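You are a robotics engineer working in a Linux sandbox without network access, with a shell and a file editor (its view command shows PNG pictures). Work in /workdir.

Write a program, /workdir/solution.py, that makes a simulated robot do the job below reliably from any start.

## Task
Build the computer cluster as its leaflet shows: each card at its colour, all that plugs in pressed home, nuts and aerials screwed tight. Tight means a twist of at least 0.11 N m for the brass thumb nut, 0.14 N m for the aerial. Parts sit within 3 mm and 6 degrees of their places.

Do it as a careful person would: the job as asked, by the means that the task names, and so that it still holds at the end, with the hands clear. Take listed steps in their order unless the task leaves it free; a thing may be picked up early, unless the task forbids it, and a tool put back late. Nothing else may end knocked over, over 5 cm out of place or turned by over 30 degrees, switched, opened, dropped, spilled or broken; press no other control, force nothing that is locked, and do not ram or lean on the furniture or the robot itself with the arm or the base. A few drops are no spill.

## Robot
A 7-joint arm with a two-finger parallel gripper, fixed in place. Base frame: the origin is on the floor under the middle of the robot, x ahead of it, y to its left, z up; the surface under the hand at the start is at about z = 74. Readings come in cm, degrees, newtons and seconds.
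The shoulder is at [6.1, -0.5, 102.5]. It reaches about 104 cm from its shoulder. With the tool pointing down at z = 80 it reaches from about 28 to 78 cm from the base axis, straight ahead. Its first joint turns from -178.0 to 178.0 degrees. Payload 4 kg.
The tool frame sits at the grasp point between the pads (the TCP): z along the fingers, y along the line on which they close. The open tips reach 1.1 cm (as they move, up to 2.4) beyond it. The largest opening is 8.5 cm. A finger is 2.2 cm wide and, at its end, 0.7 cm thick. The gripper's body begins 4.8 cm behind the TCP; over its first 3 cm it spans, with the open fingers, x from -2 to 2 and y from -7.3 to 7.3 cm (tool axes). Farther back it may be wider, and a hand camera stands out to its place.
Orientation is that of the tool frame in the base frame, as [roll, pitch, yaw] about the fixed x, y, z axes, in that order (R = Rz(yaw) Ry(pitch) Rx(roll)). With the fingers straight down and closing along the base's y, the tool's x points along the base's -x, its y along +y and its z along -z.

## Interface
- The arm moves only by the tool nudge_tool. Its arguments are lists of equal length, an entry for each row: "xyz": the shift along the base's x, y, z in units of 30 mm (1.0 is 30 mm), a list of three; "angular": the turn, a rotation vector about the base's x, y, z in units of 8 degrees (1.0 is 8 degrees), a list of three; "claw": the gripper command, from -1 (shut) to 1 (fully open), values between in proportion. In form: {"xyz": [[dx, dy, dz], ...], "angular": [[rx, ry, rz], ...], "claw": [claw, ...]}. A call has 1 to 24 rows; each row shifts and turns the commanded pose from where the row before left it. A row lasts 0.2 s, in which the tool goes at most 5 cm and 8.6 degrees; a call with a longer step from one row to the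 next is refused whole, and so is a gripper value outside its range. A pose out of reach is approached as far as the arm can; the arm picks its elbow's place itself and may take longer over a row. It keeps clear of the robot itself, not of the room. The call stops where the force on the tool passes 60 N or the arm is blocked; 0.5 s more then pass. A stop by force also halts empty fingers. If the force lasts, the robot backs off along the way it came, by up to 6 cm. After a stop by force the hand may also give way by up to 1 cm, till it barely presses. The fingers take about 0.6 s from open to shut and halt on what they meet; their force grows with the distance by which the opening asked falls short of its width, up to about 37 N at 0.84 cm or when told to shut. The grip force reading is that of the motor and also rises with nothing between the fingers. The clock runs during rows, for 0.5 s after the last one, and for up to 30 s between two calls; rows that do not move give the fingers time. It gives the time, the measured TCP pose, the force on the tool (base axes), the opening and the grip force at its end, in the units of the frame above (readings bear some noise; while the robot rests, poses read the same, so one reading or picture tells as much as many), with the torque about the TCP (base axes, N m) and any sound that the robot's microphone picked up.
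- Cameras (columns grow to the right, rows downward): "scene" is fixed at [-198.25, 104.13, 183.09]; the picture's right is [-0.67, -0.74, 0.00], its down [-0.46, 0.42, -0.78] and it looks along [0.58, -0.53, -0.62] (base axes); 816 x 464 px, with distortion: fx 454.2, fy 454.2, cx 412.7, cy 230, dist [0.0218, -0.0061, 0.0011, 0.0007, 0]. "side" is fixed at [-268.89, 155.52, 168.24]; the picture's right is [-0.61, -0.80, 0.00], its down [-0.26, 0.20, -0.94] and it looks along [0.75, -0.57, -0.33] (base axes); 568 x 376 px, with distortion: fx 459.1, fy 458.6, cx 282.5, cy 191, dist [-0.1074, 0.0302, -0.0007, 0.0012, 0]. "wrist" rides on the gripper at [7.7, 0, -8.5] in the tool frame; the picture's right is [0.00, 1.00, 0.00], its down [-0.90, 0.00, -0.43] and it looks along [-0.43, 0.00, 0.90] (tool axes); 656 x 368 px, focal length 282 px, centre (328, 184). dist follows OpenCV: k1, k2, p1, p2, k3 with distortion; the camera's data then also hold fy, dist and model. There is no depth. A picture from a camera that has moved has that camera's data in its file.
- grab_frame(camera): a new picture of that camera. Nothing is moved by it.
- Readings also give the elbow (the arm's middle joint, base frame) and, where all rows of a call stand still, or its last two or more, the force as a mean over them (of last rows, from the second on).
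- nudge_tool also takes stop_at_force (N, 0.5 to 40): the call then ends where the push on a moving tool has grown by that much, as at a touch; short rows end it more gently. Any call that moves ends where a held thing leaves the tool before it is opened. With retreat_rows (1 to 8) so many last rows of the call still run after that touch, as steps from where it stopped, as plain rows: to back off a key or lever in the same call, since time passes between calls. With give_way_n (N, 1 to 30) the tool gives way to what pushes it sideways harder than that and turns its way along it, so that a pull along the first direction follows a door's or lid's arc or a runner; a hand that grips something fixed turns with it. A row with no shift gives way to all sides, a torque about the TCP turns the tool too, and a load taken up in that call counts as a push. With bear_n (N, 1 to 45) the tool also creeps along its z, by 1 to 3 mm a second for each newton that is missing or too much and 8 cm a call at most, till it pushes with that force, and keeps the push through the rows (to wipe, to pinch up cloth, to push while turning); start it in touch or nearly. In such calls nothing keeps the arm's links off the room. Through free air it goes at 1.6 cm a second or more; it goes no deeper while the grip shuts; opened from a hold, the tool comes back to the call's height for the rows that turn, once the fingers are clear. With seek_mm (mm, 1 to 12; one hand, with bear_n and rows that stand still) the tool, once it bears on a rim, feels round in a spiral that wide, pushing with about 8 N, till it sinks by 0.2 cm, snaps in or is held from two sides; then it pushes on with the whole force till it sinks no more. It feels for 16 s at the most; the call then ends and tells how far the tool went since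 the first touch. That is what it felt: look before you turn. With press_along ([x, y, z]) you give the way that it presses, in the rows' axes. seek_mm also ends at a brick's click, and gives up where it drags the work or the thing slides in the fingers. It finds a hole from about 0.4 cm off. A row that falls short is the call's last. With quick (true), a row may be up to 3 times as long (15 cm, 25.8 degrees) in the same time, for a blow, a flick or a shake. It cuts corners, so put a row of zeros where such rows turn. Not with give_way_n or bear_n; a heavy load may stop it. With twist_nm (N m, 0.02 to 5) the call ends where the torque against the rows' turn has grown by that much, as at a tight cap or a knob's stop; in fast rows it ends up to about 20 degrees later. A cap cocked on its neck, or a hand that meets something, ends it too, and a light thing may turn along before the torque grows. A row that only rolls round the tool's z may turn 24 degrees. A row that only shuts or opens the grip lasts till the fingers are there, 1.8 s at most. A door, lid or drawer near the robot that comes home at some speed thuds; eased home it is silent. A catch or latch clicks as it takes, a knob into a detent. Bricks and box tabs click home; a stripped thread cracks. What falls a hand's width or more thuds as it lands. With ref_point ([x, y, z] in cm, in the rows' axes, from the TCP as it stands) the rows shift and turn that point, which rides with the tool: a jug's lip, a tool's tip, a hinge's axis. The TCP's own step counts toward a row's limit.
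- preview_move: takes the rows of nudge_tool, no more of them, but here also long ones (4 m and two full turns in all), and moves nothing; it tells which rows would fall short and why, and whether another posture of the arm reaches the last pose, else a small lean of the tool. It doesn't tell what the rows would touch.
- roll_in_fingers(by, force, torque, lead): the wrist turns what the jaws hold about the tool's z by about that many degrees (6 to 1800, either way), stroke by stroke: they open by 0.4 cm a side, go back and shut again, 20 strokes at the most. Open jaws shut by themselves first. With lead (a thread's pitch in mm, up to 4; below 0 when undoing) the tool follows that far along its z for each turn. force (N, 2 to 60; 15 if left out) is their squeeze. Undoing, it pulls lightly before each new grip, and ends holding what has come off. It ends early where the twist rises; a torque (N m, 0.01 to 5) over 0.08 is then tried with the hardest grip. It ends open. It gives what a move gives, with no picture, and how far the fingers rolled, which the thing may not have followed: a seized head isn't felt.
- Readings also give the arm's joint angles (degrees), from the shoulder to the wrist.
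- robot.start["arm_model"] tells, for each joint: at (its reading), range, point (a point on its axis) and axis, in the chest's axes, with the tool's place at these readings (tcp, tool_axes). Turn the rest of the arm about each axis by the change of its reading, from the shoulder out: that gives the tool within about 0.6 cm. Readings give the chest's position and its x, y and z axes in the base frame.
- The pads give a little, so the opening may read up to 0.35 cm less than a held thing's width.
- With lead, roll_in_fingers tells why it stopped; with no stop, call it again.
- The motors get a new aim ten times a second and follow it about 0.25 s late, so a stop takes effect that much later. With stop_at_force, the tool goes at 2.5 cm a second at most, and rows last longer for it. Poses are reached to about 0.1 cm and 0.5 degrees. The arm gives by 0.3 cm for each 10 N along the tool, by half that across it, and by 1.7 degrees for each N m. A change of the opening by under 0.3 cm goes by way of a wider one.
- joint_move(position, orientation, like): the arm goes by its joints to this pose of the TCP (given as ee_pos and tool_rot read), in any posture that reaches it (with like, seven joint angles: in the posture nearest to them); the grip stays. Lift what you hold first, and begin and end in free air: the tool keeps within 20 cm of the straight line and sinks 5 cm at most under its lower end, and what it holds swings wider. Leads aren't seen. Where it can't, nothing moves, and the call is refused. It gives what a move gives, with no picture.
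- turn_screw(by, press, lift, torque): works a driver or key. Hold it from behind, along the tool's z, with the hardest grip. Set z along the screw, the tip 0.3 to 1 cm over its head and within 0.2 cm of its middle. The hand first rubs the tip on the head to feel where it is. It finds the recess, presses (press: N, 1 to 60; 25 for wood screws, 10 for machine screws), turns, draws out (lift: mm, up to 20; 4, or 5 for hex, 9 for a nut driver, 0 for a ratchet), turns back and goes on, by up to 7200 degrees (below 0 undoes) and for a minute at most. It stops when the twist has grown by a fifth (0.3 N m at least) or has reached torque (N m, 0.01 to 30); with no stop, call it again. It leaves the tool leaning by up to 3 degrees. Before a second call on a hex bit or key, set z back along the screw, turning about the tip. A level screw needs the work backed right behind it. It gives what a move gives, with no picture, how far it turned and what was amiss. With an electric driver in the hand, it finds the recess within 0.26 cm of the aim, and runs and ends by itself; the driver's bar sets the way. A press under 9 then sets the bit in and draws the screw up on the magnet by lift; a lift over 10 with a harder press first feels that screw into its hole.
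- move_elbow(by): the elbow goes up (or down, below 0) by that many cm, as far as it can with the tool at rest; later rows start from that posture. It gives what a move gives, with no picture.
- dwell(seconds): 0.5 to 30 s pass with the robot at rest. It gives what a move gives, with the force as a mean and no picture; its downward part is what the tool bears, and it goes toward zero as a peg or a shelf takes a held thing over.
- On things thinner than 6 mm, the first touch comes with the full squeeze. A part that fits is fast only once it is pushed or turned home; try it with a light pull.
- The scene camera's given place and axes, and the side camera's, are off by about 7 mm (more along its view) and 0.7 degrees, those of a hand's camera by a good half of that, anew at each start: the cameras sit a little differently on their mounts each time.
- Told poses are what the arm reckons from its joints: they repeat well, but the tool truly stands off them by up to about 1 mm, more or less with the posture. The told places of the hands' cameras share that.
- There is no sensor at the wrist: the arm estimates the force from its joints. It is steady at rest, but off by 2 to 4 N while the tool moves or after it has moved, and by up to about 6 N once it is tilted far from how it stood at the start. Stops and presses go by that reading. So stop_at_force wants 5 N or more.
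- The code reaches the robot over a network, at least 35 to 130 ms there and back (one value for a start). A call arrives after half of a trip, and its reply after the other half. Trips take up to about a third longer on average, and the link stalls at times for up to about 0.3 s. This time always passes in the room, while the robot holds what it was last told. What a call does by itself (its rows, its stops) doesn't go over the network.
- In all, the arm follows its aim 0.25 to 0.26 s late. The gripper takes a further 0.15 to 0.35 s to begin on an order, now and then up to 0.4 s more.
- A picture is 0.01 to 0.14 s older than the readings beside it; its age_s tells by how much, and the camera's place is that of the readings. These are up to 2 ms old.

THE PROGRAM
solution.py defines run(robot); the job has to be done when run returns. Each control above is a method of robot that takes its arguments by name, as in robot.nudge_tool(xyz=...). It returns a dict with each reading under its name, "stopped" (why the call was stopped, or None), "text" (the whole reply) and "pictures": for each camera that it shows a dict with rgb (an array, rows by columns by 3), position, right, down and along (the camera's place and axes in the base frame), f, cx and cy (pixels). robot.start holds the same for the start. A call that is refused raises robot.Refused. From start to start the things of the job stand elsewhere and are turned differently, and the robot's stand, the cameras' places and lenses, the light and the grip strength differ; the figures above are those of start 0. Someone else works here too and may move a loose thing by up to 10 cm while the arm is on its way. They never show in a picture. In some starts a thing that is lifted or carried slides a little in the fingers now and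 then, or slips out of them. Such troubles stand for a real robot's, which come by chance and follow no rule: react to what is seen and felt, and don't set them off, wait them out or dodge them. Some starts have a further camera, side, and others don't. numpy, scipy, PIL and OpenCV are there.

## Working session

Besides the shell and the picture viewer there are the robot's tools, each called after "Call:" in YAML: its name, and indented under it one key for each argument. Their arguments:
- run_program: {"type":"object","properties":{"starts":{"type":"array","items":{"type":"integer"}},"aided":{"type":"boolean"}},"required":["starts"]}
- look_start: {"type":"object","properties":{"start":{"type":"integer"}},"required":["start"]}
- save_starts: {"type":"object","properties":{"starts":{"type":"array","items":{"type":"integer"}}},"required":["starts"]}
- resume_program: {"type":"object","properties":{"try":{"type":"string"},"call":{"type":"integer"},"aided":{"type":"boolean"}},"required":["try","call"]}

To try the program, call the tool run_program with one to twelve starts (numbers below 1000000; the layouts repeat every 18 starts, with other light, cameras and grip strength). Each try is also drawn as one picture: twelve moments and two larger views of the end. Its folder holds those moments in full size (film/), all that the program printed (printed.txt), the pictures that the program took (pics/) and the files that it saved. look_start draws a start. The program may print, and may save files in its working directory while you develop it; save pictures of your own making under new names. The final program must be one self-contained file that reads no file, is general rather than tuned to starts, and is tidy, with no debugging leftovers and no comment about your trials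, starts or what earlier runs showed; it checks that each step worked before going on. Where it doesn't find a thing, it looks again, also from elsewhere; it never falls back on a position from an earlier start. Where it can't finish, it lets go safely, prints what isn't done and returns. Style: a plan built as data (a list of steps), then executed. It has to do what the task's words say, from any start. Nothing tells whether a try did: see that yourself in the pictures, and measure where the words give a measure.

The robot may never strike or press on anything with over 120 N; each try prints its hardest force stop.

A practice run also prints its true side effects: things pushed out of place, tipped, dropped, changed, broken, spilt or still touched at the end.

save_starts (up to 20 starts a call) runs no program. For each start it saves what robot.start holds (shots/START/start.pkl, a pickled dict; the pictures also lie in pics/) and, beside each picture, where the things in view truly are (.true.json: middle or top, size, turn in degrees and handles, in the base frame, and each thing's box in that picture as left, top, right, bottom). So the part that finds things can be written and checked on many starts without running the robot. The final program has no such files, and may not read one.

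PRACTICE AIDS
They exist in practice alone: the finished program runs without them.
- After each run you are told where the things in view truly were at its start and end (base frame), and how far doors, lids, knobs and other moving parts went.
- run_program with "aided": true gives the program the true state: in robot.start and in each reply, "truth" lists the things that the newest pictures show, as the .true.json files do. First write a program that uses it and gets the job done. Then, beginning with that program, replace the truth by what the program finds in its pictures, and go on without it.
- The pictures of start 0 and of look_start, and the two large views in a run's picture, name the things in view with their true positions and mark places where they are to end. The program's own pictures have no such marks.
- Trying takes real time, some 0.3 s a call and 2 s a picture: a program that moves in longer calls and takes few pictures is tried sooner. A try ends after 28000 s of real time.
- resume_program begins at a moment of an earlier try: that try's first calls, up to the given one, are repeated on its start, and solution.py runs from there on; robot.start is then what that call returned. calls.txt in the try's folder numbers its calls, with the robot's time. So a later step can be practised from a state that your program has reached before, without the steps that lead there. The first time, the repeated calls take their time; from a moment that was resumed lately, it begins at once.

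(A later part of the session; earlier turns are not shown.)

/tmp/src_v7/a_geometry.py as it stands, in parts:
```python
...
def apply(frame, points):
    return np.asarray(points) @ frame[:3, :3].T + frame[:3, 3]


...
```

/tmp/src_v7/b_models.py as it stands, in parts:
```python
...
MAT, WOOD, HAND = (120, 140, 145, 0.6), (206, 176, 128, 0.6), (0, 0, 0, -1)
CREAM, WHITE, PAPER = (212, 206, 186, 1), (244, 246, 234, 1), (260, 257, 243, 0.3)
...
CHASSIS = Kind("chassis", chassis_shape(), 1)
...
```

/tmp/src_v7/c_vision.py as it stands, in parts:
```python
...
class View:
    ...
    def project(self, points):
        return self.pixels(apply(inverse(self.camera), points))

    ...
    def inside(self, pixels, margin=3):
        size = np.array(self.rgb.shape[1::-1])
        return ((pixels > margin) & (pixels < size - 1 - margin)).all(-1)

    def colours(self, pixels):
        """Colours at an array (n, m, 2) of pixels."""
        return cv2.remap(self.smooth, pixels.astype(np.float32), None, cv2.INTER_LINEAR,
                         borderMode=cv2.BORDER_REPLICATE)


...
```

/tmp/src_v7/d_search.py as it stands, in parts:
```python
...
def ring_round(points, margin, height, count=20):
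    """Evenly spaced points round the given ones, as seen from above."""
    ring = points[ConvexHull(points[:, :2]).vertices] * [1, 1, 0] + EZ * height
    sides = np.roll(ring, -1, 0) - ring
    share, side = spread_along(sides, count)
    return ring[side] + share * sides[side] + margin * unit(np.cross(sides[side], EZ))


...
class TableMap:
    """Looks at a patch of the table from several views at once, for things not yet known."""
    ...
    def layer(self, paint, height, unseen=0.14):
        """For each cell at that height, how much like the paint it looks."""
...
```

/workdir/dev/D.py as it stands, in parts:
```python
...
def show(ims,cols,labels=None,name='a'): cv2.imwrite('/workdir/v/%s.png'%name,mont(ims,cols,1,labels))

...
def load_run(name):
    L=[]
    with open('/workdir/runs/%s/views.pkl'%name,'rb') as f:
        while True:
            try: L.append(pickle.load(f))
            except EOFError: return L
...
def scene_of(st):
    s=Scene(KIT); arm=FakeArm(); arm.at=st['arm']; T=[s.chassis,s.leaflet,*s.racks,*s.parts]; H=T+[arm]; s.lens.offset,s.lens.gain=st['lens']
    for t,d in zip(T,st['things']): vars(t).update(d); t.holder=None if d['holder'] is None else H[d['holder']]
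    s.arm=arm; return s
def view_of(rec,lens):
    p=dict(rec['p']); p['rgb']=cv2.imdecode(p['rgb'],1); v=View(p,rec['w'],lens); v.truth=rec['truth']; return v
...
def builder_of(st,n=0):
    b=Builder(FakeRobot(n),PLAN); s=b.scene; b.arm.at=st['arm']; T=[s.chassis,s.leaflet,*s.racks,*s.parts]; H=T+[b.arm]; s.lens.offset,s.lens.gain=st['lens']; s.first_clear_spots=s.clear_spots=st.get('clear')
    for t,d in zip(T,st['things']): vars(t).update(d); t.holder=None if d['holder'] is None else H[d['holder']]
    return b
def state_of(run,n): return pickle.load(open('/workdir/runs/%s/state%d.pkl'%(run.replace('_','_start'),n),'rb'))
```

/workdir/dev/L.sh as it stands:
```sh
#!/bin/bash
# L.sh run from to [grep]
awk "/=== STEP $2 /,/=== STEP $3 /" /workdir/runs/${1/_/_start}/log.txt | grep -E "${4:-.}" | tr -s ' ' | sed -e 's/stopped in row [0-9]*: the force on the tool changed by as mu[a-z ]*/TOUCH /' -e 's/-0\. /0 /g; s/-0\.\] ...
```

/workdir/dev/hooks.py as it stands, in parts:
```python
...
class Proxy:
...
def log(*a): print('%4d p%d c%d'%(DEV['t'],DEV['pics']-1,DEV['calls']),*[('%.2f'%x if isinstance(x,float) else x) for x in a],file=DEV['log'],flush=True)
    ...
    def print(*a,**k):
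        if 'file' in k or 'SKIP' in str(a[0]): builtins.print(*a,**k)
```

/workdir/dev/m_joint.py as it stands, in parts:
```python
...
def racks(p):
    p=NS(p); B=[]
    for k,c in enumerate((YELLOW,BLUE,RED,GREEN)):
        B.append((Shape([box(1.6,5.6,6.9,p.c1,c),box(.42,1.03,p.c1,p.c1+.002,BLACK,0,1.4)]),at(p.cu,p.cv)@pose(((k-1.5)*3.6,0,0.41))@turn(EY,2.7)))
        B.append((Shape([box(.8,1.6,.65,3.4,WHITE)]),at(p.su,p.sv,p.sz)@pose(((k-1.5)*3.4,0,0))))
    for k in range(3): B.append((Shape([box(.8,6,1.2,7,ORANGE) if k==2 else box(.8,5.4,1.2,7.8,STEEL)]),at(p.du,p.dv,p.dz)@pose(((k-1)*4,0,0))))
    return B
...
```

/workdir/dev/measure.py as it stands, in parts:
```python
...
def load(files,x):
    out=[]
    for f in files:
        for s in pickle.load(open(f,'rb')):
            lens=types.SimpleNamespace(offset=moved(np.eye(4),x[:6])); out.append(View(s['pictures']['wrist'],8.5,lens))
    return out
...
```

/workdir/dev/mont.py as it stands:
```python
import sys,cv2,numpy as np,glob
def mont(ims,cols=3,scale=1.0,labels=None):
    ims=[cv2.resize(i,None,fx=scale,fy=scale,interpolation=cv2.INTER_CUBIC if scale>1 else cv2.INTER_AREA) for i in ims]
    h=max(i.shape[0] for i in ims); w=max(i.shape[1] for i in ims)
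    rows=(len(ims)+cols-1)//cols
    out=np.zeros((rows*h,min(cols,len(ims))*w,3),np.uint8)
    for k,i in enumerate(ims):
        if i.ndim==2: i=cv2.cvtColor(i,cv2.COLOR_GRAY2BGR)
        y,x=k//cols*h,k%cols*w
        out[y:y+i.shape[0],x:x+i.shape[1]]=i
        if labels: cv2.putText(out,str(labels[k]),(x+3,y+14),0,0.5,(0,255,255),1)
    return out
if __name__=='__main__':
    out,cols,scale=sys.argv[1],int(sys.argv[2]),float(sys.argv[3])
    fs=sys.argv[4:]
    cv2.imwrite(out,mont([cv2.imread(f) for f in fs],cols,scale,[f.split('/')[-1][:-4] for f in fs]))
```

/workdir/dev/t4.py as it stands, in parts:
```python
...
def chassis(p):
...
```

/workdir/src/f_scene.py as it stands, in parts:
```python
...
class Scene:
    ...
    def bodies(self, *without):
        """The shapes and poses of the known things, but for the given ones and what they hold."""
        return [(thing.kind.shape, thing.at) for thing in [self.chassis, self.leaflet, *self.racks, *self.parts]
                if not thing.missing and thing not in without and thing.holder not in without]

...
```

View /workdir/v/a.png

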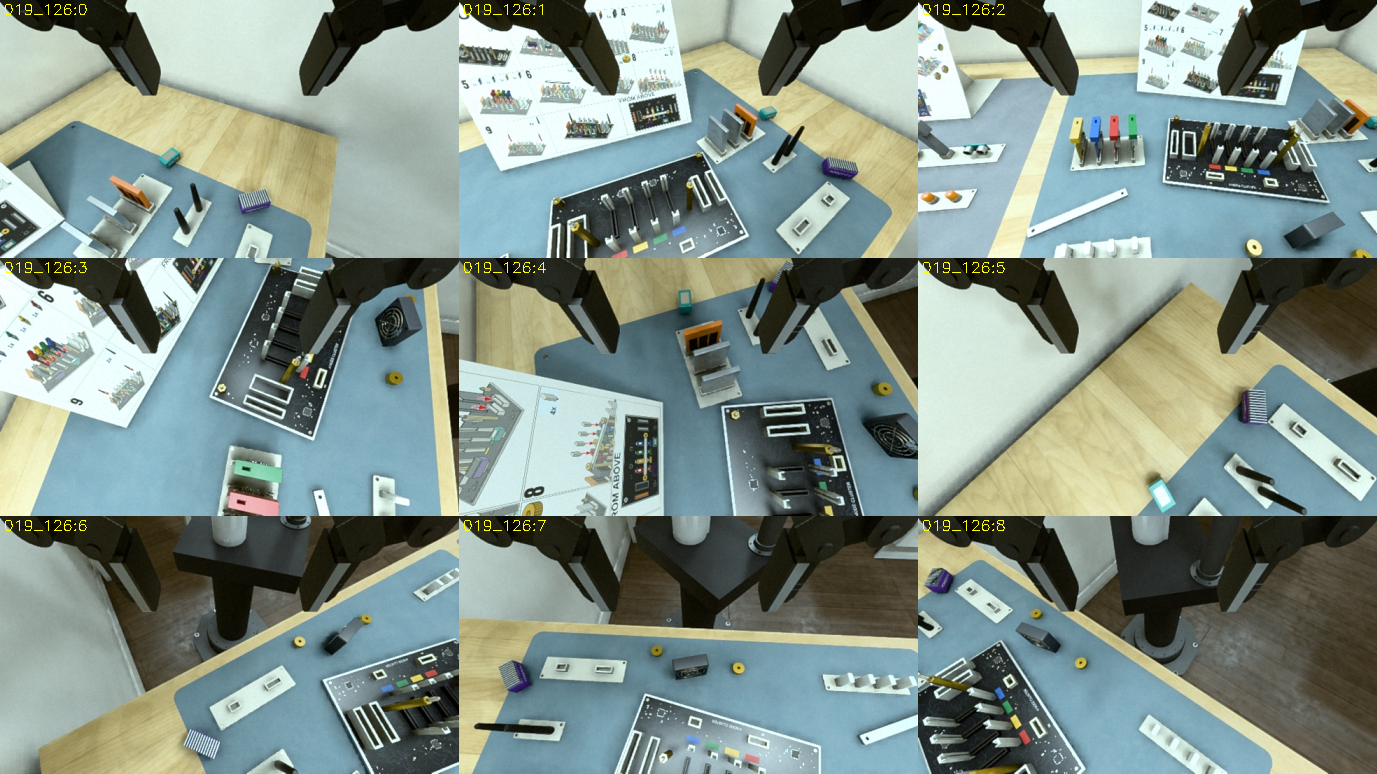

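```bash
cd /workdir; cat src/c_vision.py | sed -n 1,260p
```

```text
# ---------------------------------------------------------------- matching models to pictures

NOMINAL_MOUNT = pose((7.68, 0, -8.47)) @ turn(EY, -25.49) @ turn(EZ, 90)


@dataclass
class Lens:
    """How the wrist camera differs from what is told: its place on the mount and its colour cast."""
    offset: np.ndarray = field(default_factory=pose)
    gain: np.ndarray = field(default_factory=lambda: np.ones(3, np.float32))


def shaded(colour, upward):
    """The colour of a face whose normal points upward by so much."""
    dimming = 1 - np.clip(upward, -0.3, 1)
    return np.maximum(colour - dimming * (0.38 * colour + 25), 5)


def tone(colours):
    """Logarithmic brightness and chroma."""
    logs = np.log(colours + 15)
    brightness = logs @ np.full(3, 1 / 3, np.float32)
    return brightness, logs - brightness[..., None]


def likeness(colours, paint):
    """From 0 to 1, how well the colours pass for the paint in some light."""
    brightness, chroma = tone(colours)
    brightest, hue = tone(paint)
    darkest = tone(shaded(paint, 0))[0]
    hue = hue * np.clip((chroma * hue).sum(-1) / ((hue * hue).sum(-1) + 1e-6), 0.8, 2)[..., None]
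    leeway = 0.025 + 0.15 * norm(hue, axis=-1) + 3 * np.exp(-brightness) + 360 * np.exp(-2 * brightest)
    off_hue = norm(chroma - hue, axis=-1) / leeway
    off_light = (brightness - np.clip(brightness, darkest - 0.3, brightest + 0.3)) / 0.2
    return np.exp(-(off_hue ** 2 + off_light ** 2) / 2)


def likeness_in_glare(colours, paint):
    """The likeness, allowing that bright colours may be washed out by a reflection."""
    bright = colours.max(-1, keepdims=True) > 200
    return np.max([likeness(np.maximum(colours - bright * np.float32(veil), 0), paint) * (1 - veil / 500)
                   for veil in (0, 50, 100, 150)], axis=0)


@lru_cache(maxsize=None)
def likeness_table(paint, measure=likeness):
    """The likeness of 64 x 64 x 64 colours to a paint, from 0 to 255."""
    return np.uint8(255 * measure(5 * np.indices((64,) * 3, np.float32).reshape(3, -1).T, np.float32(paint[:3])))


class View:
    """A wrist picture, with the told pose of its camera and the fingers that show in it."""

    def __init__(self, picture, opening, lens):
        self.rgb = picture["rgb"]
        self.focal = picture["f"]
        self.centre = np.array([picture["cx"], picture["cy"]]) - 0.5
        left, _, right = np.linalg.svd(np.c_[picture["right"], picture["down"], picture["along"]])
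        self.told = pose(picture["position"], left @ right)
        self.tool = self.told @ inverse(NOMINAL_MOUNT)
        self.hand = hand_shape(round(opening, 1), False), self.tool
        self.lens = lens

    @property
    def camera(self):
        return self.told @ self.lens.offset

    @cached_property
    def smooth(self):
        return cv2.GaussianBlur(self.rgb * self.lens.gain, (0, 0), 0.6)

    @cached_property
    def colour_index(self):
        return np.int32(np.minimum(np.rint(self.smooth / 5), 63) @ np.float32([64 * 64, 64, 1]))

    @cached_property
    def ridges(self):
        """From 0 to 1, how clearly each pixel lies on a sharp edge that runs across the picture."""
        slope = norm(np.gradient(cv2.blur(np.log(self.smooth + 15), (5, 1)), axis=0), axis=2)
        sharp = np.maximum(slope - cv2.blur(slope, (1, 7)), 0)
        return sharp / (cv2.dilate(sharp, np.ones((5, 1))) + 0.03)

    def pixels(self, local):
        """Pixels of points that are given in the camera's frame."""
        return local[..., :2] / np.maximum(local[..., 2:], 0.5) * self.focal + self.centre

    def project(self, points):
        return self.pixels(apply(inverse(self.camera), points))

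    def rays(self, pixels):
        return np.c_[(pixels - self.centre) / self.focal, np.ones(len(pixels))]

    def at_height(self, pixels, height):
        camera = self.camera
        rays = self.rays(np.atleast_2d(pixels)) @ camera[:3, :3].T
        return camera[:3, 3] + rays * (height - camera[2, 3]) / np.minimum(rays[:, 2:], -1e-3)

    def inside(self, pixels, margin=3):
        size = np.array(self.rgb.shape[1::-1])
        return ((pixels > margin) & (pixels < size - 1 - margin)).all(-1)

    def colours(self, pixels):
        """Colours at an array (n, m, 2) of pixels."""
        return cv2.remap(self.smooth, pixels.astype(np.float32), None, cv2.INTER_LINEAR,
                         borderMode=cv2.BORDER_REPLICATE)


class Tracer:
    """Casts a view's rays at bodies, which are (shape, pose) pairs."""

    def __init__(self, view, bodies):
        self.view = view
        bodies = bodies + [view.hand]
        to_camera = inverse(view.camera)
        self.up = to_camera[:3, 2]
        self.planes = np.vstack([s.planes @ inverse(to_camera @ at) for s, at in bodies]).T.astype(np.float32)
        corners = np.vstack([apply(to_camera @ at, s.corners) for s, at in bodies])
        pixels = view.pixels(corners)
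        self.low, self.high = pixels.min(1), pixels.max(1)
        self.high[corners[..., 2].max(1) < 0.5] = -np.inf
        self.paints = np.vstack([s.paints for s, _ in bodies] + [MAT])

    def cast(self, pixels):
        """Depth, solid (-1 for none) and face normal at which each pixel's ray ends."""
        pixels = np.asarray(pixels, float)
        depth = np.full(len(pixels), np.inf)
        solid = np.full(len(pixels), -1)
        normal = np.tile(self.up, (len(pixels), 1))
        near = np.flatnonzero(((self.low < pixels.max(0, initial=-np.inf))
                               & (self.high > pixels.min(0, initial=np.inf))).all(1))
        (x, y), (left, top), (right, bottom) = pixels.T, self.low[near].T[..., None], self.high[near].T[..., None]
        which, ray = np.nonzero((x > left) & (x < right) & (y > top) & (y < bottom))
        planes = self.planes.take(near[which], axis=2)
        across, down, _ = np.float32(self.view.rays(pixels)[ray].T)
        slope = planes[0] * across + planes[1] * down + planes[2] + 1e-12
        reach = -planes[3] / slope
        entries = np.where(slope < 0, reach, -np.inf)
        entry = entries.max(0)
        hits = np.flatnonzero((entry > 0) & (entry < np.where(slope > 0, reach, np.inf).min(0)))
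        hits = hits[np.argsort(-entry[hits])]
        depth[ray[hits]], solid[ray[hits]] = entry[hits], near[which[hits]]
        normal[ray[hits]] = planes[:3, entries[:, hits].argmax(0), hits].T
        return depth, solid, normal

    def shades(self, pixels):
        """Expected colour, how sure that colour is, and the solid at each pixel."""
        _, solid, normal = self.cast(pixels)
        return shaded(self.paints[solid, :3], normal @ self.up[:, None]), self.paints[solid, 3], solid


class Outline:
    """Points on those edges of a shape that a view should show, with the contrast expected."""

    def __init__(self, view, shape, at, others, spacing=4.0):
        self.view = view
        local = inverse(view.camera) @ at
        ends = apply(local, shape.edges)
        facing = np.einsum("efk,ek->ef", shape.edge_normals @ local[:3, :3].T, ends[:, 0]) < 0
        shown = facing.any(1) & ~(shape.outline_only & facing.all(1)) & (ends[..., 2].min(1) > 1)
        run = np.diff(view.pixels(ends), axis=1)[:, 0]
        length = norm(run, axis=1)
        counts = np.minimum(np.where(shown & (length > 1.5), np.ceil(length / spacing), 0), 150)
        counts = counts.astype(int)
        edge = np.repeat(np.arange(len(counts)), counts)
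        share = (np.arange(len(edge)) - (np.cumsum(counts) - counts)[edge] + 0.5) / counts[edge]
        points = shape.edges[edge, 0] + share[:, None] * (shape.edges[edge, 1] - shape.edges[edge, 0])
        inside = view.inside(view.pixels(apply(local, points)))
        edge, points = edge[inside], points[inside]
        across = unit(run[edge, ::-1] * [1, -1])
        seen = apply(local, points)
        pixels = view.pixels(seen)
        tracer = Tracer(view, [(shape, at)] + others)
        probes = pixels + np.array([-2.5, -0.8, 0.8, 2.5])[:, None, None] * across
        colour, sure, solid = (a.reshape((4, len(edge)) + a.shape[1:])
                               for a in tracer.shades(probes.reshape(-1, 2)))
        contrasts = np.diff(colour, axis=0)
        size, contrast = norm(contrasts[1], axis=1), unit(contrasts[1])
        rival = np.maximum((contrasts[0] * contrast).sum(1), (contrasts[2] * contrast).sum(1))
        inner = solid[1:3] == shape.edge_solid[edge]
        keep = ((tracer.cast(pixels)[0] > seen[:, 2] - 0.04) & inner.any(0) & (sure.min(0) >= 0)
                & (size > 15) & (rival < 0.7 * size))
        inward = np.where(inner[1], 1, -1)[:, None]
        self.points, self.across, self.contrast = points[keep], (across * inward)[keep], (contrast * inward)[keep]
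        self.paints = shape.paints[shape.edge_solid[edge[keep]]]
        self.sure = (sure[1:3].min(0) * np.clip(size / 60 - 0.5, 0, 1))[keep]
        self.weight = np.clip(size / 80, 0.2, 1)[keep] * np.where(sure.min(0)[keep] > FINS[3], 1, 0.3)

    def match(self, at, reach):
        """Offset (pixels) from each point to the likeliest edge within reach, and its weight."""
        if not len(self.points):
            return np.zeros(0), np.zeros(0)
        steps = np.arange(-reach - 1, reach + 1.1, 0.5)
        line = self.view.project(apply(at, self.points))[:, None] + steps[:, None] * self.across[:, None]
        along = self.across[:, None, ::-1] * [-1, 1]
        profile = sum(self.view.colours(line + k * along) for k in (-1.2, 0, 1.2)) / 3
        slope = profile[:, 2:] - profile[:, :-2]
        size, sure = norm(slope, axis=2), self.sure[:, None]
        agreement = np.einsum("nsk,nk->ns", slope, self.contrast) / (size + 1e-6)
        strength = size * (1 - sure + sure * np.clip(0.4 + 1.5 * agreement, 0, 1))
        left, middle, right, steps = strength[:, :-2], strength[:, 1:-1], strength[:, 2:], steps[2:-2]
        clarity = np.where((middle >= left) & (middle > right) & (middle > 5), middle / (middle + 15), 0)
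        hue = tone(self.paints[:, None, :3])[1]
        vivid = norm(hue[:, 0], axis=1) > 0.3
        tint = (tone(profile[vivid, 4:])[1] * hue[vivid]).sum(2) / (hue[vivid] ** 2).sum(2)
        clarity[vivid] *= np.clip(2 * tint, 0.15, 1)
        best = (clarity * np.exp(-(steps / reach) ** 2)).argmax(1)
        left, middle, right, clarity = (a[np.arange(len(best)), best] for a in (left, middle, right, clarity))
        fine = 0.25 * (right - left) / np.maximum(2 * middle - left - right, 1e-6)
        return steps[best] + np.clip(fine, -0.25, 0.25), clarity * self.weight

    def gradient(self, at):
        """The points in the base frame, and how each one's offset grows as it moves."""
        camera = self.view.camera
        points = apply(at, self.points)
        local = apply(inverse(camera), points)
        slope = np.c_[self.across, -(self.across * local[:, :2]).sum(1) / local[:, 2]]
        return points, (slope * self.view.focal / local[:, 2:]) @ camera[:3, :3].T


def fit(shape, at, views, others, slack, reaches=(4, 2.5, 1.5), pivot=None, lens_slack=None):
    """The pose near the given one at which the shape's edges lie on those in the views.

    Slack tells how far it may be off: three shifts and three turns (degrees) of the pivot,
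    a frame that moves with it. With lens_slack the camera's offset on its mount is fitted too.
    """
    start, lens = at, views[0].lens
    pivot = pose(start[:3, 3]) if pivot is None else pivot
    spread = np.r_[slack, lens_slack or [1e-5] * 6] * np.tile(np.repeat([1, np.pi / 180], 3), 2)
    frame = block_diag(pivot[:3, :3], pivot[:3, :3], np.eye(6))
    frame[3:6, :3] = np.cross(pivot[:3, 3] - start[:3, 3], pivot[:3, :3], axis=0)
    stiffness = frame @ np.diag(spread ** -2) @ frame.T
    for reach in reaches:
        rows = []
        for view in views:
            outline = Outline(view, shape, at, others)
            points, slope = outline.gradient(at)
            mount = view.told[:3, :3]
            rows.append(np.c_[slope, np.cross(points - at[:3, 3], slope), -slope @ mount,
                              np.cross(slope, points - view.camera[:3, 3]) @ mount,
                              np.transpose(outline.match(at, reach))])
        rows = np.vstack(rows)
        slopes, offsets, weights = rows[:, :12], rows[:, 12], rows[:, 13]
        home = np.r_[step_between(at, start), step_between(lens.offset, pose()) * bool(lens_slack)]
        step = np.zeros(12)
        for tolerance in reach * np.array([0.6, 0.4, 0.3, 0.25]):
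            weighted = slopes.T * weights / (1 + ((offsets - slopes @ step) / tolerance) ** 2)
            step = np.linalg.solve(weighted @ slopes + stiffness, weighted @ offsets + stiffness @ home)
        at = moved(at, step[:6])
        if lens_slack:
            lens.offset = moved(lens.offset, step[6:])
    return raised(at, max(0, TABLE - 0.08 - shape.lowest(at)))


def resemblance(shape, at, views, others):
    """From 0 to 1, how well the views show the shape at that pose; and on how many points."""
    edges, weights, tints, sureness = [], [], [], []
    for view in views:
        outline = Outline(view, shape, at, others, 3)
        if len(outline.points) < 4:
```

```bash
cd /workdir/dev; sed -n 260,280p ../src/c_vision.py; cat > w1.py <<'E'
from D import *
r=sys.argv[1]; L=load_run(r.replace('_','_start')); b=builder_of(state_of(r,0),int(r[4:])); s=b.scene
print(s.lens.gain)
V=[view_of(x,s.lens) for x in L[:14]]
for t in s.racks[2:]+s.parts: t.missing=True
c=s.chassis.middle; tm=TableMap(V,s.bodies(),c[:2]-48,c[:2]+48)
ims=[cv2.cvtColor(cv2.resize(np.uint8(255*tm.layer(p,h)),None,fx=2,fy=2)[::-1],cv2.COLOR_GRAY2BGR) for p,h in((CREAM,74.33),(MAT,74),(WOOD,74))]
for pt in ([47.88,16.69,74.35],[12,55,74.35],[11.9,61.1,74.8],[45,28,74]):
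    print(pt,[v.colours(v.project(np.array([[pt]])))[0,0].round() for v in V if v.inside(v.project(np.array([pt])))[0]])
show(ims,3)
E
python w1.py 019_126;  cp ../v/a.png ../v/b.png; python w1.py 019_125 | head -1
```

```text
        if len(outline.points) < 4:
            continue
        offsets, found = outline.match(at, 3)
        tolerance = max(1.0, 0.07 * view.focal / norm(view.camera[:3, 3] - at[:3, 3]))
        edges.extend(found * np.exp(-(offsets / tolerance) ** 2 / 2))
        weights.extend(outline.weight)
        rim = view.project(apply(at, outline.points))
        grid = np.stack(np.meshgrid(*np.linspace(rim.min(0), rim.max(0), 18)[1:-1].T), -1).reshape(-1, 2)
        _, solid, normal = Tracer(view, [(shape, at)] + others).cast(grid)
        own = (solid >= 0) & (solid < len(shape.solids))
        colours, paints = view.colours(grid[None])[0, own], shape.paints[solid[own]]
        glaring = (paints[:, 3] < 1) & ((colours / view.lens.gain).max(1) > 240)
        tints.extend(np.maximum(likeness_in_glare(colours, paints[:, :3]), 0.6 * glaring))
        facing = -(unit(view.rays(grid)) * normal).sum(1)[own]     # a face seen at a slant mirrors the table
        sureness.extend(paints[:, 3] * np.clip(facing / 0.5, 0.1, 1) ** 3)
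    if not tints:
        return 0.0, 0
    return sum(edges) / sum(weights) * min(1, np.average(tints, weights=sureness) / 0.6), len(edges)


class Imprint:
[0.845 0.8   0.801]
[47.88, 16.69, 74.35] [array([178., 187., 176.], dtype=float32), array([155., 162., 156.], dtype=float32), array([189., 199., 191.], dtype=float32), array([186., 196., 188.], dtype=float32), array([167., 173., 165.], dtype=float32), array([185., 193., 186.], dtype=float32), array([171., 178., 169.], dtype=float32), array([28., 29., 21.], dtype=float32), array([174., 183., 174.], dtype=float32)]
[12, 55, 74.35] [array([120., 149., 162.], dtype=float32), array([111., 136., 149.], dtype=float32), array([111., 137., 149.], dtype=float32), array([117., 143., 156.], dtype=float32), array([102., 127., 138.], dtype=float32), array([115., 142., 154.], dtype=float32), array([105., 130., 142.], dtype=float32)]
[11.9, 61.1, 74.8] [array([210., 204., 204.], dtype=float32), array([187., 203., 203.], dtype=float32), array([166., 179., 184.], dtype=float32), array([151., 162., 167.], dtype=float32), array([162., 176., 181.], dtype=float32)]
[45, 28, 74] [array([ 97., 120., 131.], dtype=float32), array([102., 128., 139.], dtype=float32), array([27., 25., 18.], dtype=float32), array([ 74.,  95., 104.], dtype=float32), array([ 98., 123., 133.], dtype=float32), array([ 91., 114., 123.], dtype=float32), array([ 97., 122., 133.], dtype=float32), array([ 96., 101., 100.], dtype=float32), array([27., 28., 20.], dtype=float32), array([ 86., 108., 118.], dtype=float32)]
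[1.237 1.197 1.218]
```

View /workdir/v/b.png

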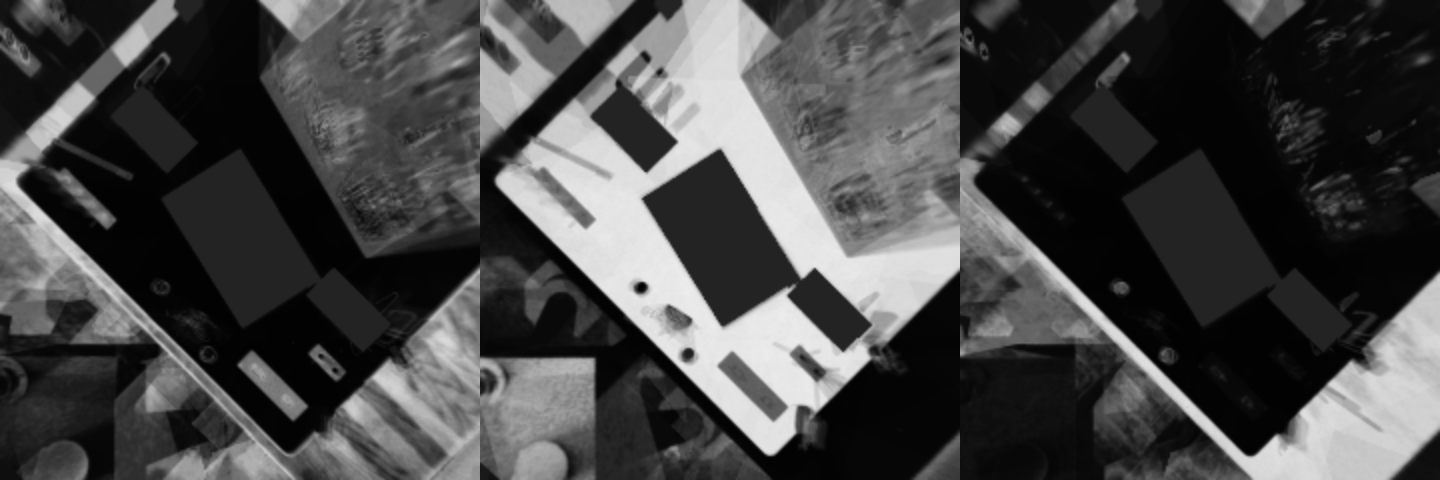

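Call:
save_starts:
  starts: [200,201,202,203,204,205,206,207,208,209,210,211,212,213,214,215,216,217,218,219]

```text
shots/200: start.pkl, pics/000_scene.true.json, pics/000_wrist.true.json, pics/000_side.true.json
shots/201: start.pkl, pics/000_scene.true.json, pics/000_wrist.true.json, pics/000_side.true.json
shots/202: start.pkl, pics/000_scene.true.json, pics/000_wrist.true.json, pics/000_side.true.json
shots/203: start.pkl, pics/000_scene.true.json, pics/000_wrist.true.json, pics/000_side.true.json
shots/204: start.pkl, pics/000_scene.true.json, pics/000_wrist.true.json, pics/000_side.true.json
shots/205: start.pkl, pics/000_scene.true.json, pics/000_wrist.true.json, pics/000_side.true.json
shots/206: start.pkl, pics/000_scene.true.json, pics/000_wrist.true.json, pics/000_side.true.json
shots/207: start.pkl, pics/000_scene.true.json, pics/000_wrist.true.json, pics/000_side.true.json
shots/208: start.pkl, pics/000_scene.true.json, pics/000_wrist.true.json, pics/000_side.true.json
shots/209: start.pkl, pics/000_scene.true.json, pics/000_wrist.true.json, pics/000_side.true.json
shots/210: start.pkl, pics/000_scene.true.json, pics/000_wrist.true.json, pics/000_side.true.json
shots/211: start.pkl, pics/000_scene.true.json, pics/000_wrist.true.json, pics/000_side.true.json
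shots/212: start.pkl, pics/000_scene.true.json, pics/000_wrist.true.json, pics/000_side.true.json
shots/213: start.pkl, pics/000_scene.true.json, pics/000_wrist.true.json, pics/000_side.true.json
shots/214: start.pkl, pics/000_scene.true.json, pics/000_wrist.true.json, pics/000_side.true.json
shots/215: start.pkl, pics/000_scene.true.json, pics/000_wrist.true.json, pics/000_side.true.json
shots/216: start.pkl, pics/000_scene.true.json, pics/000_wrist.true.json, pics/000_side.true.json
shots/217: start.pkl, pics/000_scene.true.json, pics/000_wrist.true.json, pics/000_side.true.json
shots/218: start.pkl, pics/000_scene.true.json, pics/000_wrist.true.json, pics/000_side.true.json
shots/219: start.pkl, pics/000_scene.true.json, pics/000_wrist.true.json, pics/000_side.true.json
```

```bash
cd /workdir/dev; cat > w2.py <<'E'
from D import *
for d in sorted(glob.glob('/workdir/runs/01[689]_*')):
    r=os.path.basename(d); 
    if not os.path.exists(d+'/views.pkl'): continue
    f=open(d+'/views.pkl','rb'); L=[pickle.load(f) for i in range(14)]; st=pickle.load(open(d+'/state0.pkl','rb')); s=scene_of(st)
    V=[view_of(x,s.lens) for x in L]
    c=np.vstack([v.rgb[::4,::4].reshape(-1,3) for v in V[:9]]).astype(np.float32); c=c[(c[:,1]>60)&(c.max(1)<250)]
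    cool=np.log((c[:,1]+c[:,2])/(2*c[:,0]+1)); top=np.percentile(cool,85)
    m=np.median(c[abs(cool-top)<0.07],0); share=(abs(cool-top)<0.07).mean()
    ring=apply(s.chassis.at,ring_round(CHASSIS.shape.corners.reshape(-1,3),4,0,60)); t=np.median(np.vstack([(v.colours(v.project(ring)[None])[0]/s.lens.gain)[v.inside(v.project(ring))] for v in V]),0)
    print(r,'old',(MAT[:3]/s.lens.gain).round(),'new',m,'%.2f'%share,'ring',t.round(),np.round(np.percentile(cool,[30,40,50,60,70,80,90,97]),2))
E
python w2.py
```

```text
016_start24 old [113. 137. 152.] new [113. 139. 156.] 0.34 ring [112. 140. 156.] [-0.01  0.01  0.03  0.12  0.25  0.27  0.29  0.34]
016_start29 old [ 96. 114. 124.] new [ 95. 114. 124.] 0.33 ring [100. 120. 130.] [-0.07 -0.04 -0.02  0.03  0.2   0.22  0.23  0.24]
018_start109 old [125. 145. 149.] new [125. 145. 150.] 0.32 ring [130. 151. 156.] [-0.11 -0.08 -0.05 -0.    0.14  0.16  0.17  0.18]
018_start110 old [115. 134. 138.] new [115. 134. 138.] 0.34 ring [125. 146. 150.] [-0.12 -0.1  -0.07  0.    0.15  0.16  0.18  0.19]
018_start111 old [ 90. 103. 101.] new [ 90. 103. 101.] 0.32 ring [ 98. 111. 108.] [-0.17 -0.15 -0.13 -0.09  0.09  0.11  0.13  0.15]
018_start112 old [103. 113. 116.] new [103. 113. 116.] 0.36 ring [109. 119. 122.] [-0.18 -0.16 -0.13 -0.06  0.08  0.1   0.11  0.13]
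018_start113 old [ 99. 112. 113.] new [ 99. 112. 113.] 0.32 ring [103. 117. 117.] [-0.15 -0.13 -0.1  -0.04  0.11  0.13  0.14  0.16]
018_start114 old [107. 121. 121.] new [107. 122. 122.] 0.36 ring [114. 129. 129.] [-0.15 -0.13 -0.11 -0.03  0.11  0.12  0.13  0.16]
018_start115 old [115. 134. 140.] new [115. 135. 140.] 0.33 ring [122. 143. 148.] [-0.13 -0.11 -0.09 -0.01  0.16  0.17  0.19  0.21]
018_start116 old [104. 123. 131.] new [103. 123. 131.] 0.29 ring [112. 133. 140.] [-0.08 -0.06 -0.04 -0.    0.13  0.2   0.21  0.24]
018_start117 old [ 99. 113. 120.] new [ 99. 113. 121.] 0.35 ring [111. 125. 133.] [-0.15 -0.13 -0.1  -0.02  0.14  0.15  0.17  0.2 ]
019_start118 old [102. 124. 135.] new [101. 124. 135.] 0.33 ring [109. 133. 145.] [-0.04 -0.02 -0.01  0.05  0.23  0.24  0.25  0.27]
019_start119 old [119. 134. 130.] new [119. 135. 130.] 0.33 ring [127. 143. 138.] [-0.17 -0.15 -0.13 -0.09  0.09  0.1   0.11  0.12]
019_start120 old [118. 127. 131.] new [118. 127. 130.] 0.33 ring [118. 127. 129.] [-0.18 -0.16 -0.13 -0.08  0.07  0.08  0.09  0.11]
019_start121 old [130. 153. 154.] new [130. 153. 155.] 0.35 ring [132. 156. 158.] [-0.1  -0.07 -0.05  0.01  0.15  0.16  0.17  0.18]
019_start122 old [120. 132. 128.] new [120. 132. 128.] 0.35 ring [126. 139. 134.] [-0.18 -0.16 -0.12 -0.07  0.07  0.08  0.09  0.1 ]
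019_start123 old [113. 125. 121.] new [113. 125. 121.] 0.32 ring [121. 134. 130.] [-0.18 -0.15 -0.13 -0.09  0.07  0.08  0.09  0.1 ]
019_start124 old [118. 128. 125.] new [118. 128. 124.] 0.35 ring [120. 130. 126.] [-0.19 -0.17 -0.14 -0.09  0.05  0.06  0.07  0.09]
019_start125 old [ 97. 117. 119.] new [ 96. 117. 119.] 0.33 ring [103. 124. 126.] [-0.1  -0.08 -0.06 -0.01  0.18  0.19  0.21  0.23]
019_start126 old [142. 175. 181.] new [119. 158. 172.] 0.34 ring [122. 163. 178.] [0.04 0.06 0.09 0.15 0.31 0.32 0.33 0.35]
019_start127 old [123. 139. 137.] new [123. 139. 137.] 0.36 ring [130. 146. 143.] [-0.15 -0.14 -0.11 -0.04  0.1   0.11  0.12  0.13]
```

```bash
cd /workdir/dev; ./L.sh 019_121 8 9 "plan|SETB|inspect|!|gripped" | cut -c1-190 | head -60
```

```text
 406 p59 plan green card cost 3.14 w1.6 grip [0. 0 7.4] lean3 roll-14 open3.4 c0.08 | lean0 roll3 open2.1 c1.63 goal [49.96 39.19]
 414 p60 gripped green card 1.60 1.60
 417 p61 ! nudge_tool thud [38.81, 59.3, 96.75] [.7, -.2, -.6] .58
 418 p61 ! nudge_tool - stopped in row 3: the held thing left the tool; the commande [41.12, 55.92, 97.05] [1.2, .0, .2] .00
 418 p61 SETBACK green card stopped in row 3: the held thing left the tool; the commanded pose is now the measured one
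 456 p70 inspect green card .44 at [58.57 54.78 74.55] [.99 0 .1] d [0. 0 0.] [0. 0. 0] ERR [-.03 -.02 -.05] yaw0 tilt84/84 [.44 .44]
 456 p70 plan green card ROUGH cost 1.51 w6.0 grip [-.03 .04 5.52] lean12 roll-13 open7.8 c0.13 - -
 480 p71 gripped green card 5.97 5.31
 508 p75 inspect green card .48 at [52.41 60.91 74.55] [.99 0 .1] d [0 0 0] [0. 0. 0.] ERR [.01 .01 -.05] yaw-0 tilt84/84 [.38 .48]
 508 p75 plan green card ROUGH cost 1.65 w6.0 grip [.08 .95 5.48] lean14 roll-8 open7.8 c0.17 - -
 531 p76 gripped green card 6.03 5.25
 561 p80 inspect green card .46 at [51.32 61.63 74.56] [.99 0 .1] d [0. 0 0.] [0. 0. 0] ERR [.02 .03 -.04] yaw0 tilt84/84 [.46]
 561 p80 plan green card ROUGH cost 1.56 w5.7 grip [.13 -.42 5.52] lean12 roll17 open7.5 c0.14 - -
 583 p81 gripped green card 5.74 5.25
 613 p85 inspect green card .49 at [50.84 60.26 74.54] [.99 0 .1] d [0 0. -.01] [0 0. 0.] ERR [.04 -.04 -.06] yaw-0 tilt84/84 [.19 .49]
 613 p85 plan green card cost 3.93 w5.6 grip [-.14 0. 8.6] lean36 roll4 open7.4 c1.05 - -
 636 p86 gripped green card 5.60 5.60
 664 p92 inspect green card .49 at [50.34 60.97 74.53] [.99 0 .1] d [0 0. -.01] [0 0. 0.] ERR [.04 -.03 -.07] yaw-0 tilt84/84 [.49 .49]
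 664 p92 plan green card cost 3.93 w5.6 grip [-.14 0. 8.6] lean36 roll-10 open7.4 c1.05 - -
 686 p93 gripped green card 5.60 5.60
 713 p99 inspect green card .50 at [50.28 61.02 74.53] [.99 0. .1] d [0 0. -.01] [0 0. 0.] ERR [.08 .02 -.07] yaw1 tilt84/84 [.49 .5]
 713 p99 plan green card cost 3.93 w5.6 grip [-.14 0. 8.6] lean36 roll-10 open7.4 c1.05 - -
 736 p100 gripped green card 5.60 5.60
 755 p103 SETBACK green card it could not be turned upright
 765 p106 inspect green card .50 at [50.26 61.07 74.54] [.99 0. .1] d [0. 0 0] [0 0. 0.] ERR [.06 .07 -.06] yaw-0 tilt84/84 [.5 .5]
 765 p106 plan green card cost 3.93 w5.6 grip [-.14 0. 8.6] lean36 roll-10 open7.4 c1.05 - -
 788 p107 gripped green card 5.60 5.60
 813 p113 inspect green card .47 at [50.2 61.05 74.53] [.99 0. .1] d [-.01 .01 -.01] [0 0. 0.] ERR [0. .05 -.07] yaw-0 tilt84/84 [.46 .47]
 813 p113 plan green card cost 3.93 w5.6 grip [-.14 0. 8.6] lean36 roll-11 open7.4 c1.05 - -
 838 p114 gripped green card 5.60 5.60
 864 p120 inspect green card .49 at [50.25 60.98 74.53] [.99 0. .1] d [0. 0 -.01] [0 0. .1] ERR [.05 .08 -.07] yaw0 tilt84/84 [.49 .49]
 864 p120 plan green card cost 3.93 w5.6 grip [-.14 0. 8.6] lean36 roll-11 open7.4 c1.05 - -
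 888 p121 gripped green card 5.60 5.60
 913 p127 inspect green card .50 at [50.39 60.88 74.54] [.99 0 .1] d [0 0. 0] [0 0. 0] ERR [.09 -.02 -.06] yaw0 tilt84/84 [.5 .5]
 913 p127 plan green card cost 3.93 w5.6 grip [-.14 0. 8.6] lean36 roll-11 open7.4 c1.05 - -
 936 p128 gripped green card 5.60 5.60
 963 p134 inspect green card .51 at [50.44 60.96 74.48] [1. 0 .1] d [0. -.02 0.] [0 0. .1] ERR [.04 .06 -.12] yaw0 tilt84/84 [.48 .51]
 963 p134 plan green card cost 3.92 w5.6 grip [-.14 0. 8.6] lean36 roll-12 open7.4 c1.04 - -
 986 p135 gripped green card 5.60 5.60
1013 p141 inspect green card .49 at [50.26 60.92 74.53] [.99 0 .1] d [0. 0. -.01] [0 0. 0.] ERR [.06 .02 -.07] yaw0 tilt84/84 [.49 .49]
1013 p141 plan green card cost 3.93 w5.6 grip [-.14 0. 8.6] lean36 roll-11 open7.4 c1.05 - -
1036 p142 gripped green card 5.60 5.60
1053 p145 SETBACK green card it could not be turned upright
1062 p148 inspect green card .51 at [50.39 61.02 74.54] [.99 0. .1] d [0. 0 0] [0 0. 0.] ERR [.09 .02 -.06] yaw0 tilt84/84 [.51 .51]
1062 p148 plan green card cost 3.93 w5.6 grip [-.14 0. 8.6] lean36 roll-11 open7.4 c1.05 - -
1087 p149 gripped green card 5.60 5.60
1115 p155 inspect green card .48 at [50.3 60.98 74.53] [.99 0 .1] d [0 0. -.01] [0 0. 0.] ERR [0 -.02 -.07] yaw-0 tilt84/84 [.47 .48]
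1115 p155 plan green card cost 3.93 w5.6 grip [-.14 0. 8.6] lean36 roll-10 open7.4 c1.05 - -
1138 p156 gripped green card 5.60 5.60
1167 p162 inspect green card .47 at [50.22 60.99 74.53] [.99 0. .1] d [0. 0 -.01] [0 0. 0.] ERR [.02 -.01 -.07] yaw-0 tilt84/84 [.46 .47]
1167 p162 plan green card cost 3.93 w5.6 grip [-.14 0. 8.6] lean36 roll-10 open7.4 c1.05 - -
1190 p163 gripped green card 5.60 5.60
1193 p164 ! nudge_tool - stopped in row 1: the held thing left the tool; the commande [52.54, 63.35, 79.54] [-2.6, -1.8, .8] .00
1245 p173 inspect green card .50 at [50.34 60.82 74.51] [1. 0. .09] d [0 -.01 0.] [0 0. 0] ERR [.04 .02 -.09] yaw-3 tilt85/84 [.48 .5]
1245 p173 plan green card cost 3.90 w5.6 grip [-.14 0. 8.6] lean35 roll-5 open7.4 c1.02 - -
1268 p174 gripped green card 5.60 5.60
1294 p180 inspect green card .49 at [50.27 60.95 74.53] [.99 0 .1] d [0 0. -.01] [0 0. 0.] ERR [.07 -.05 -.07] yaw0 tilt84/84 [.48 .49]
1294 p180 plan green card cost 3.93 w5.6 grip [-.14 0. 8.6] lean36 roll-11 open7.4 c1.05 - -
1317 p181 gripped green card 5.60 5.60
1342 p187 inspect green card .49 at [50.25 61. 74.53] [.99 0. .1] d [0 0. -.01] [0 0. 0.] ERR [.05 0. -.07] yaw0 tilt84/84 [.49 .49]
```

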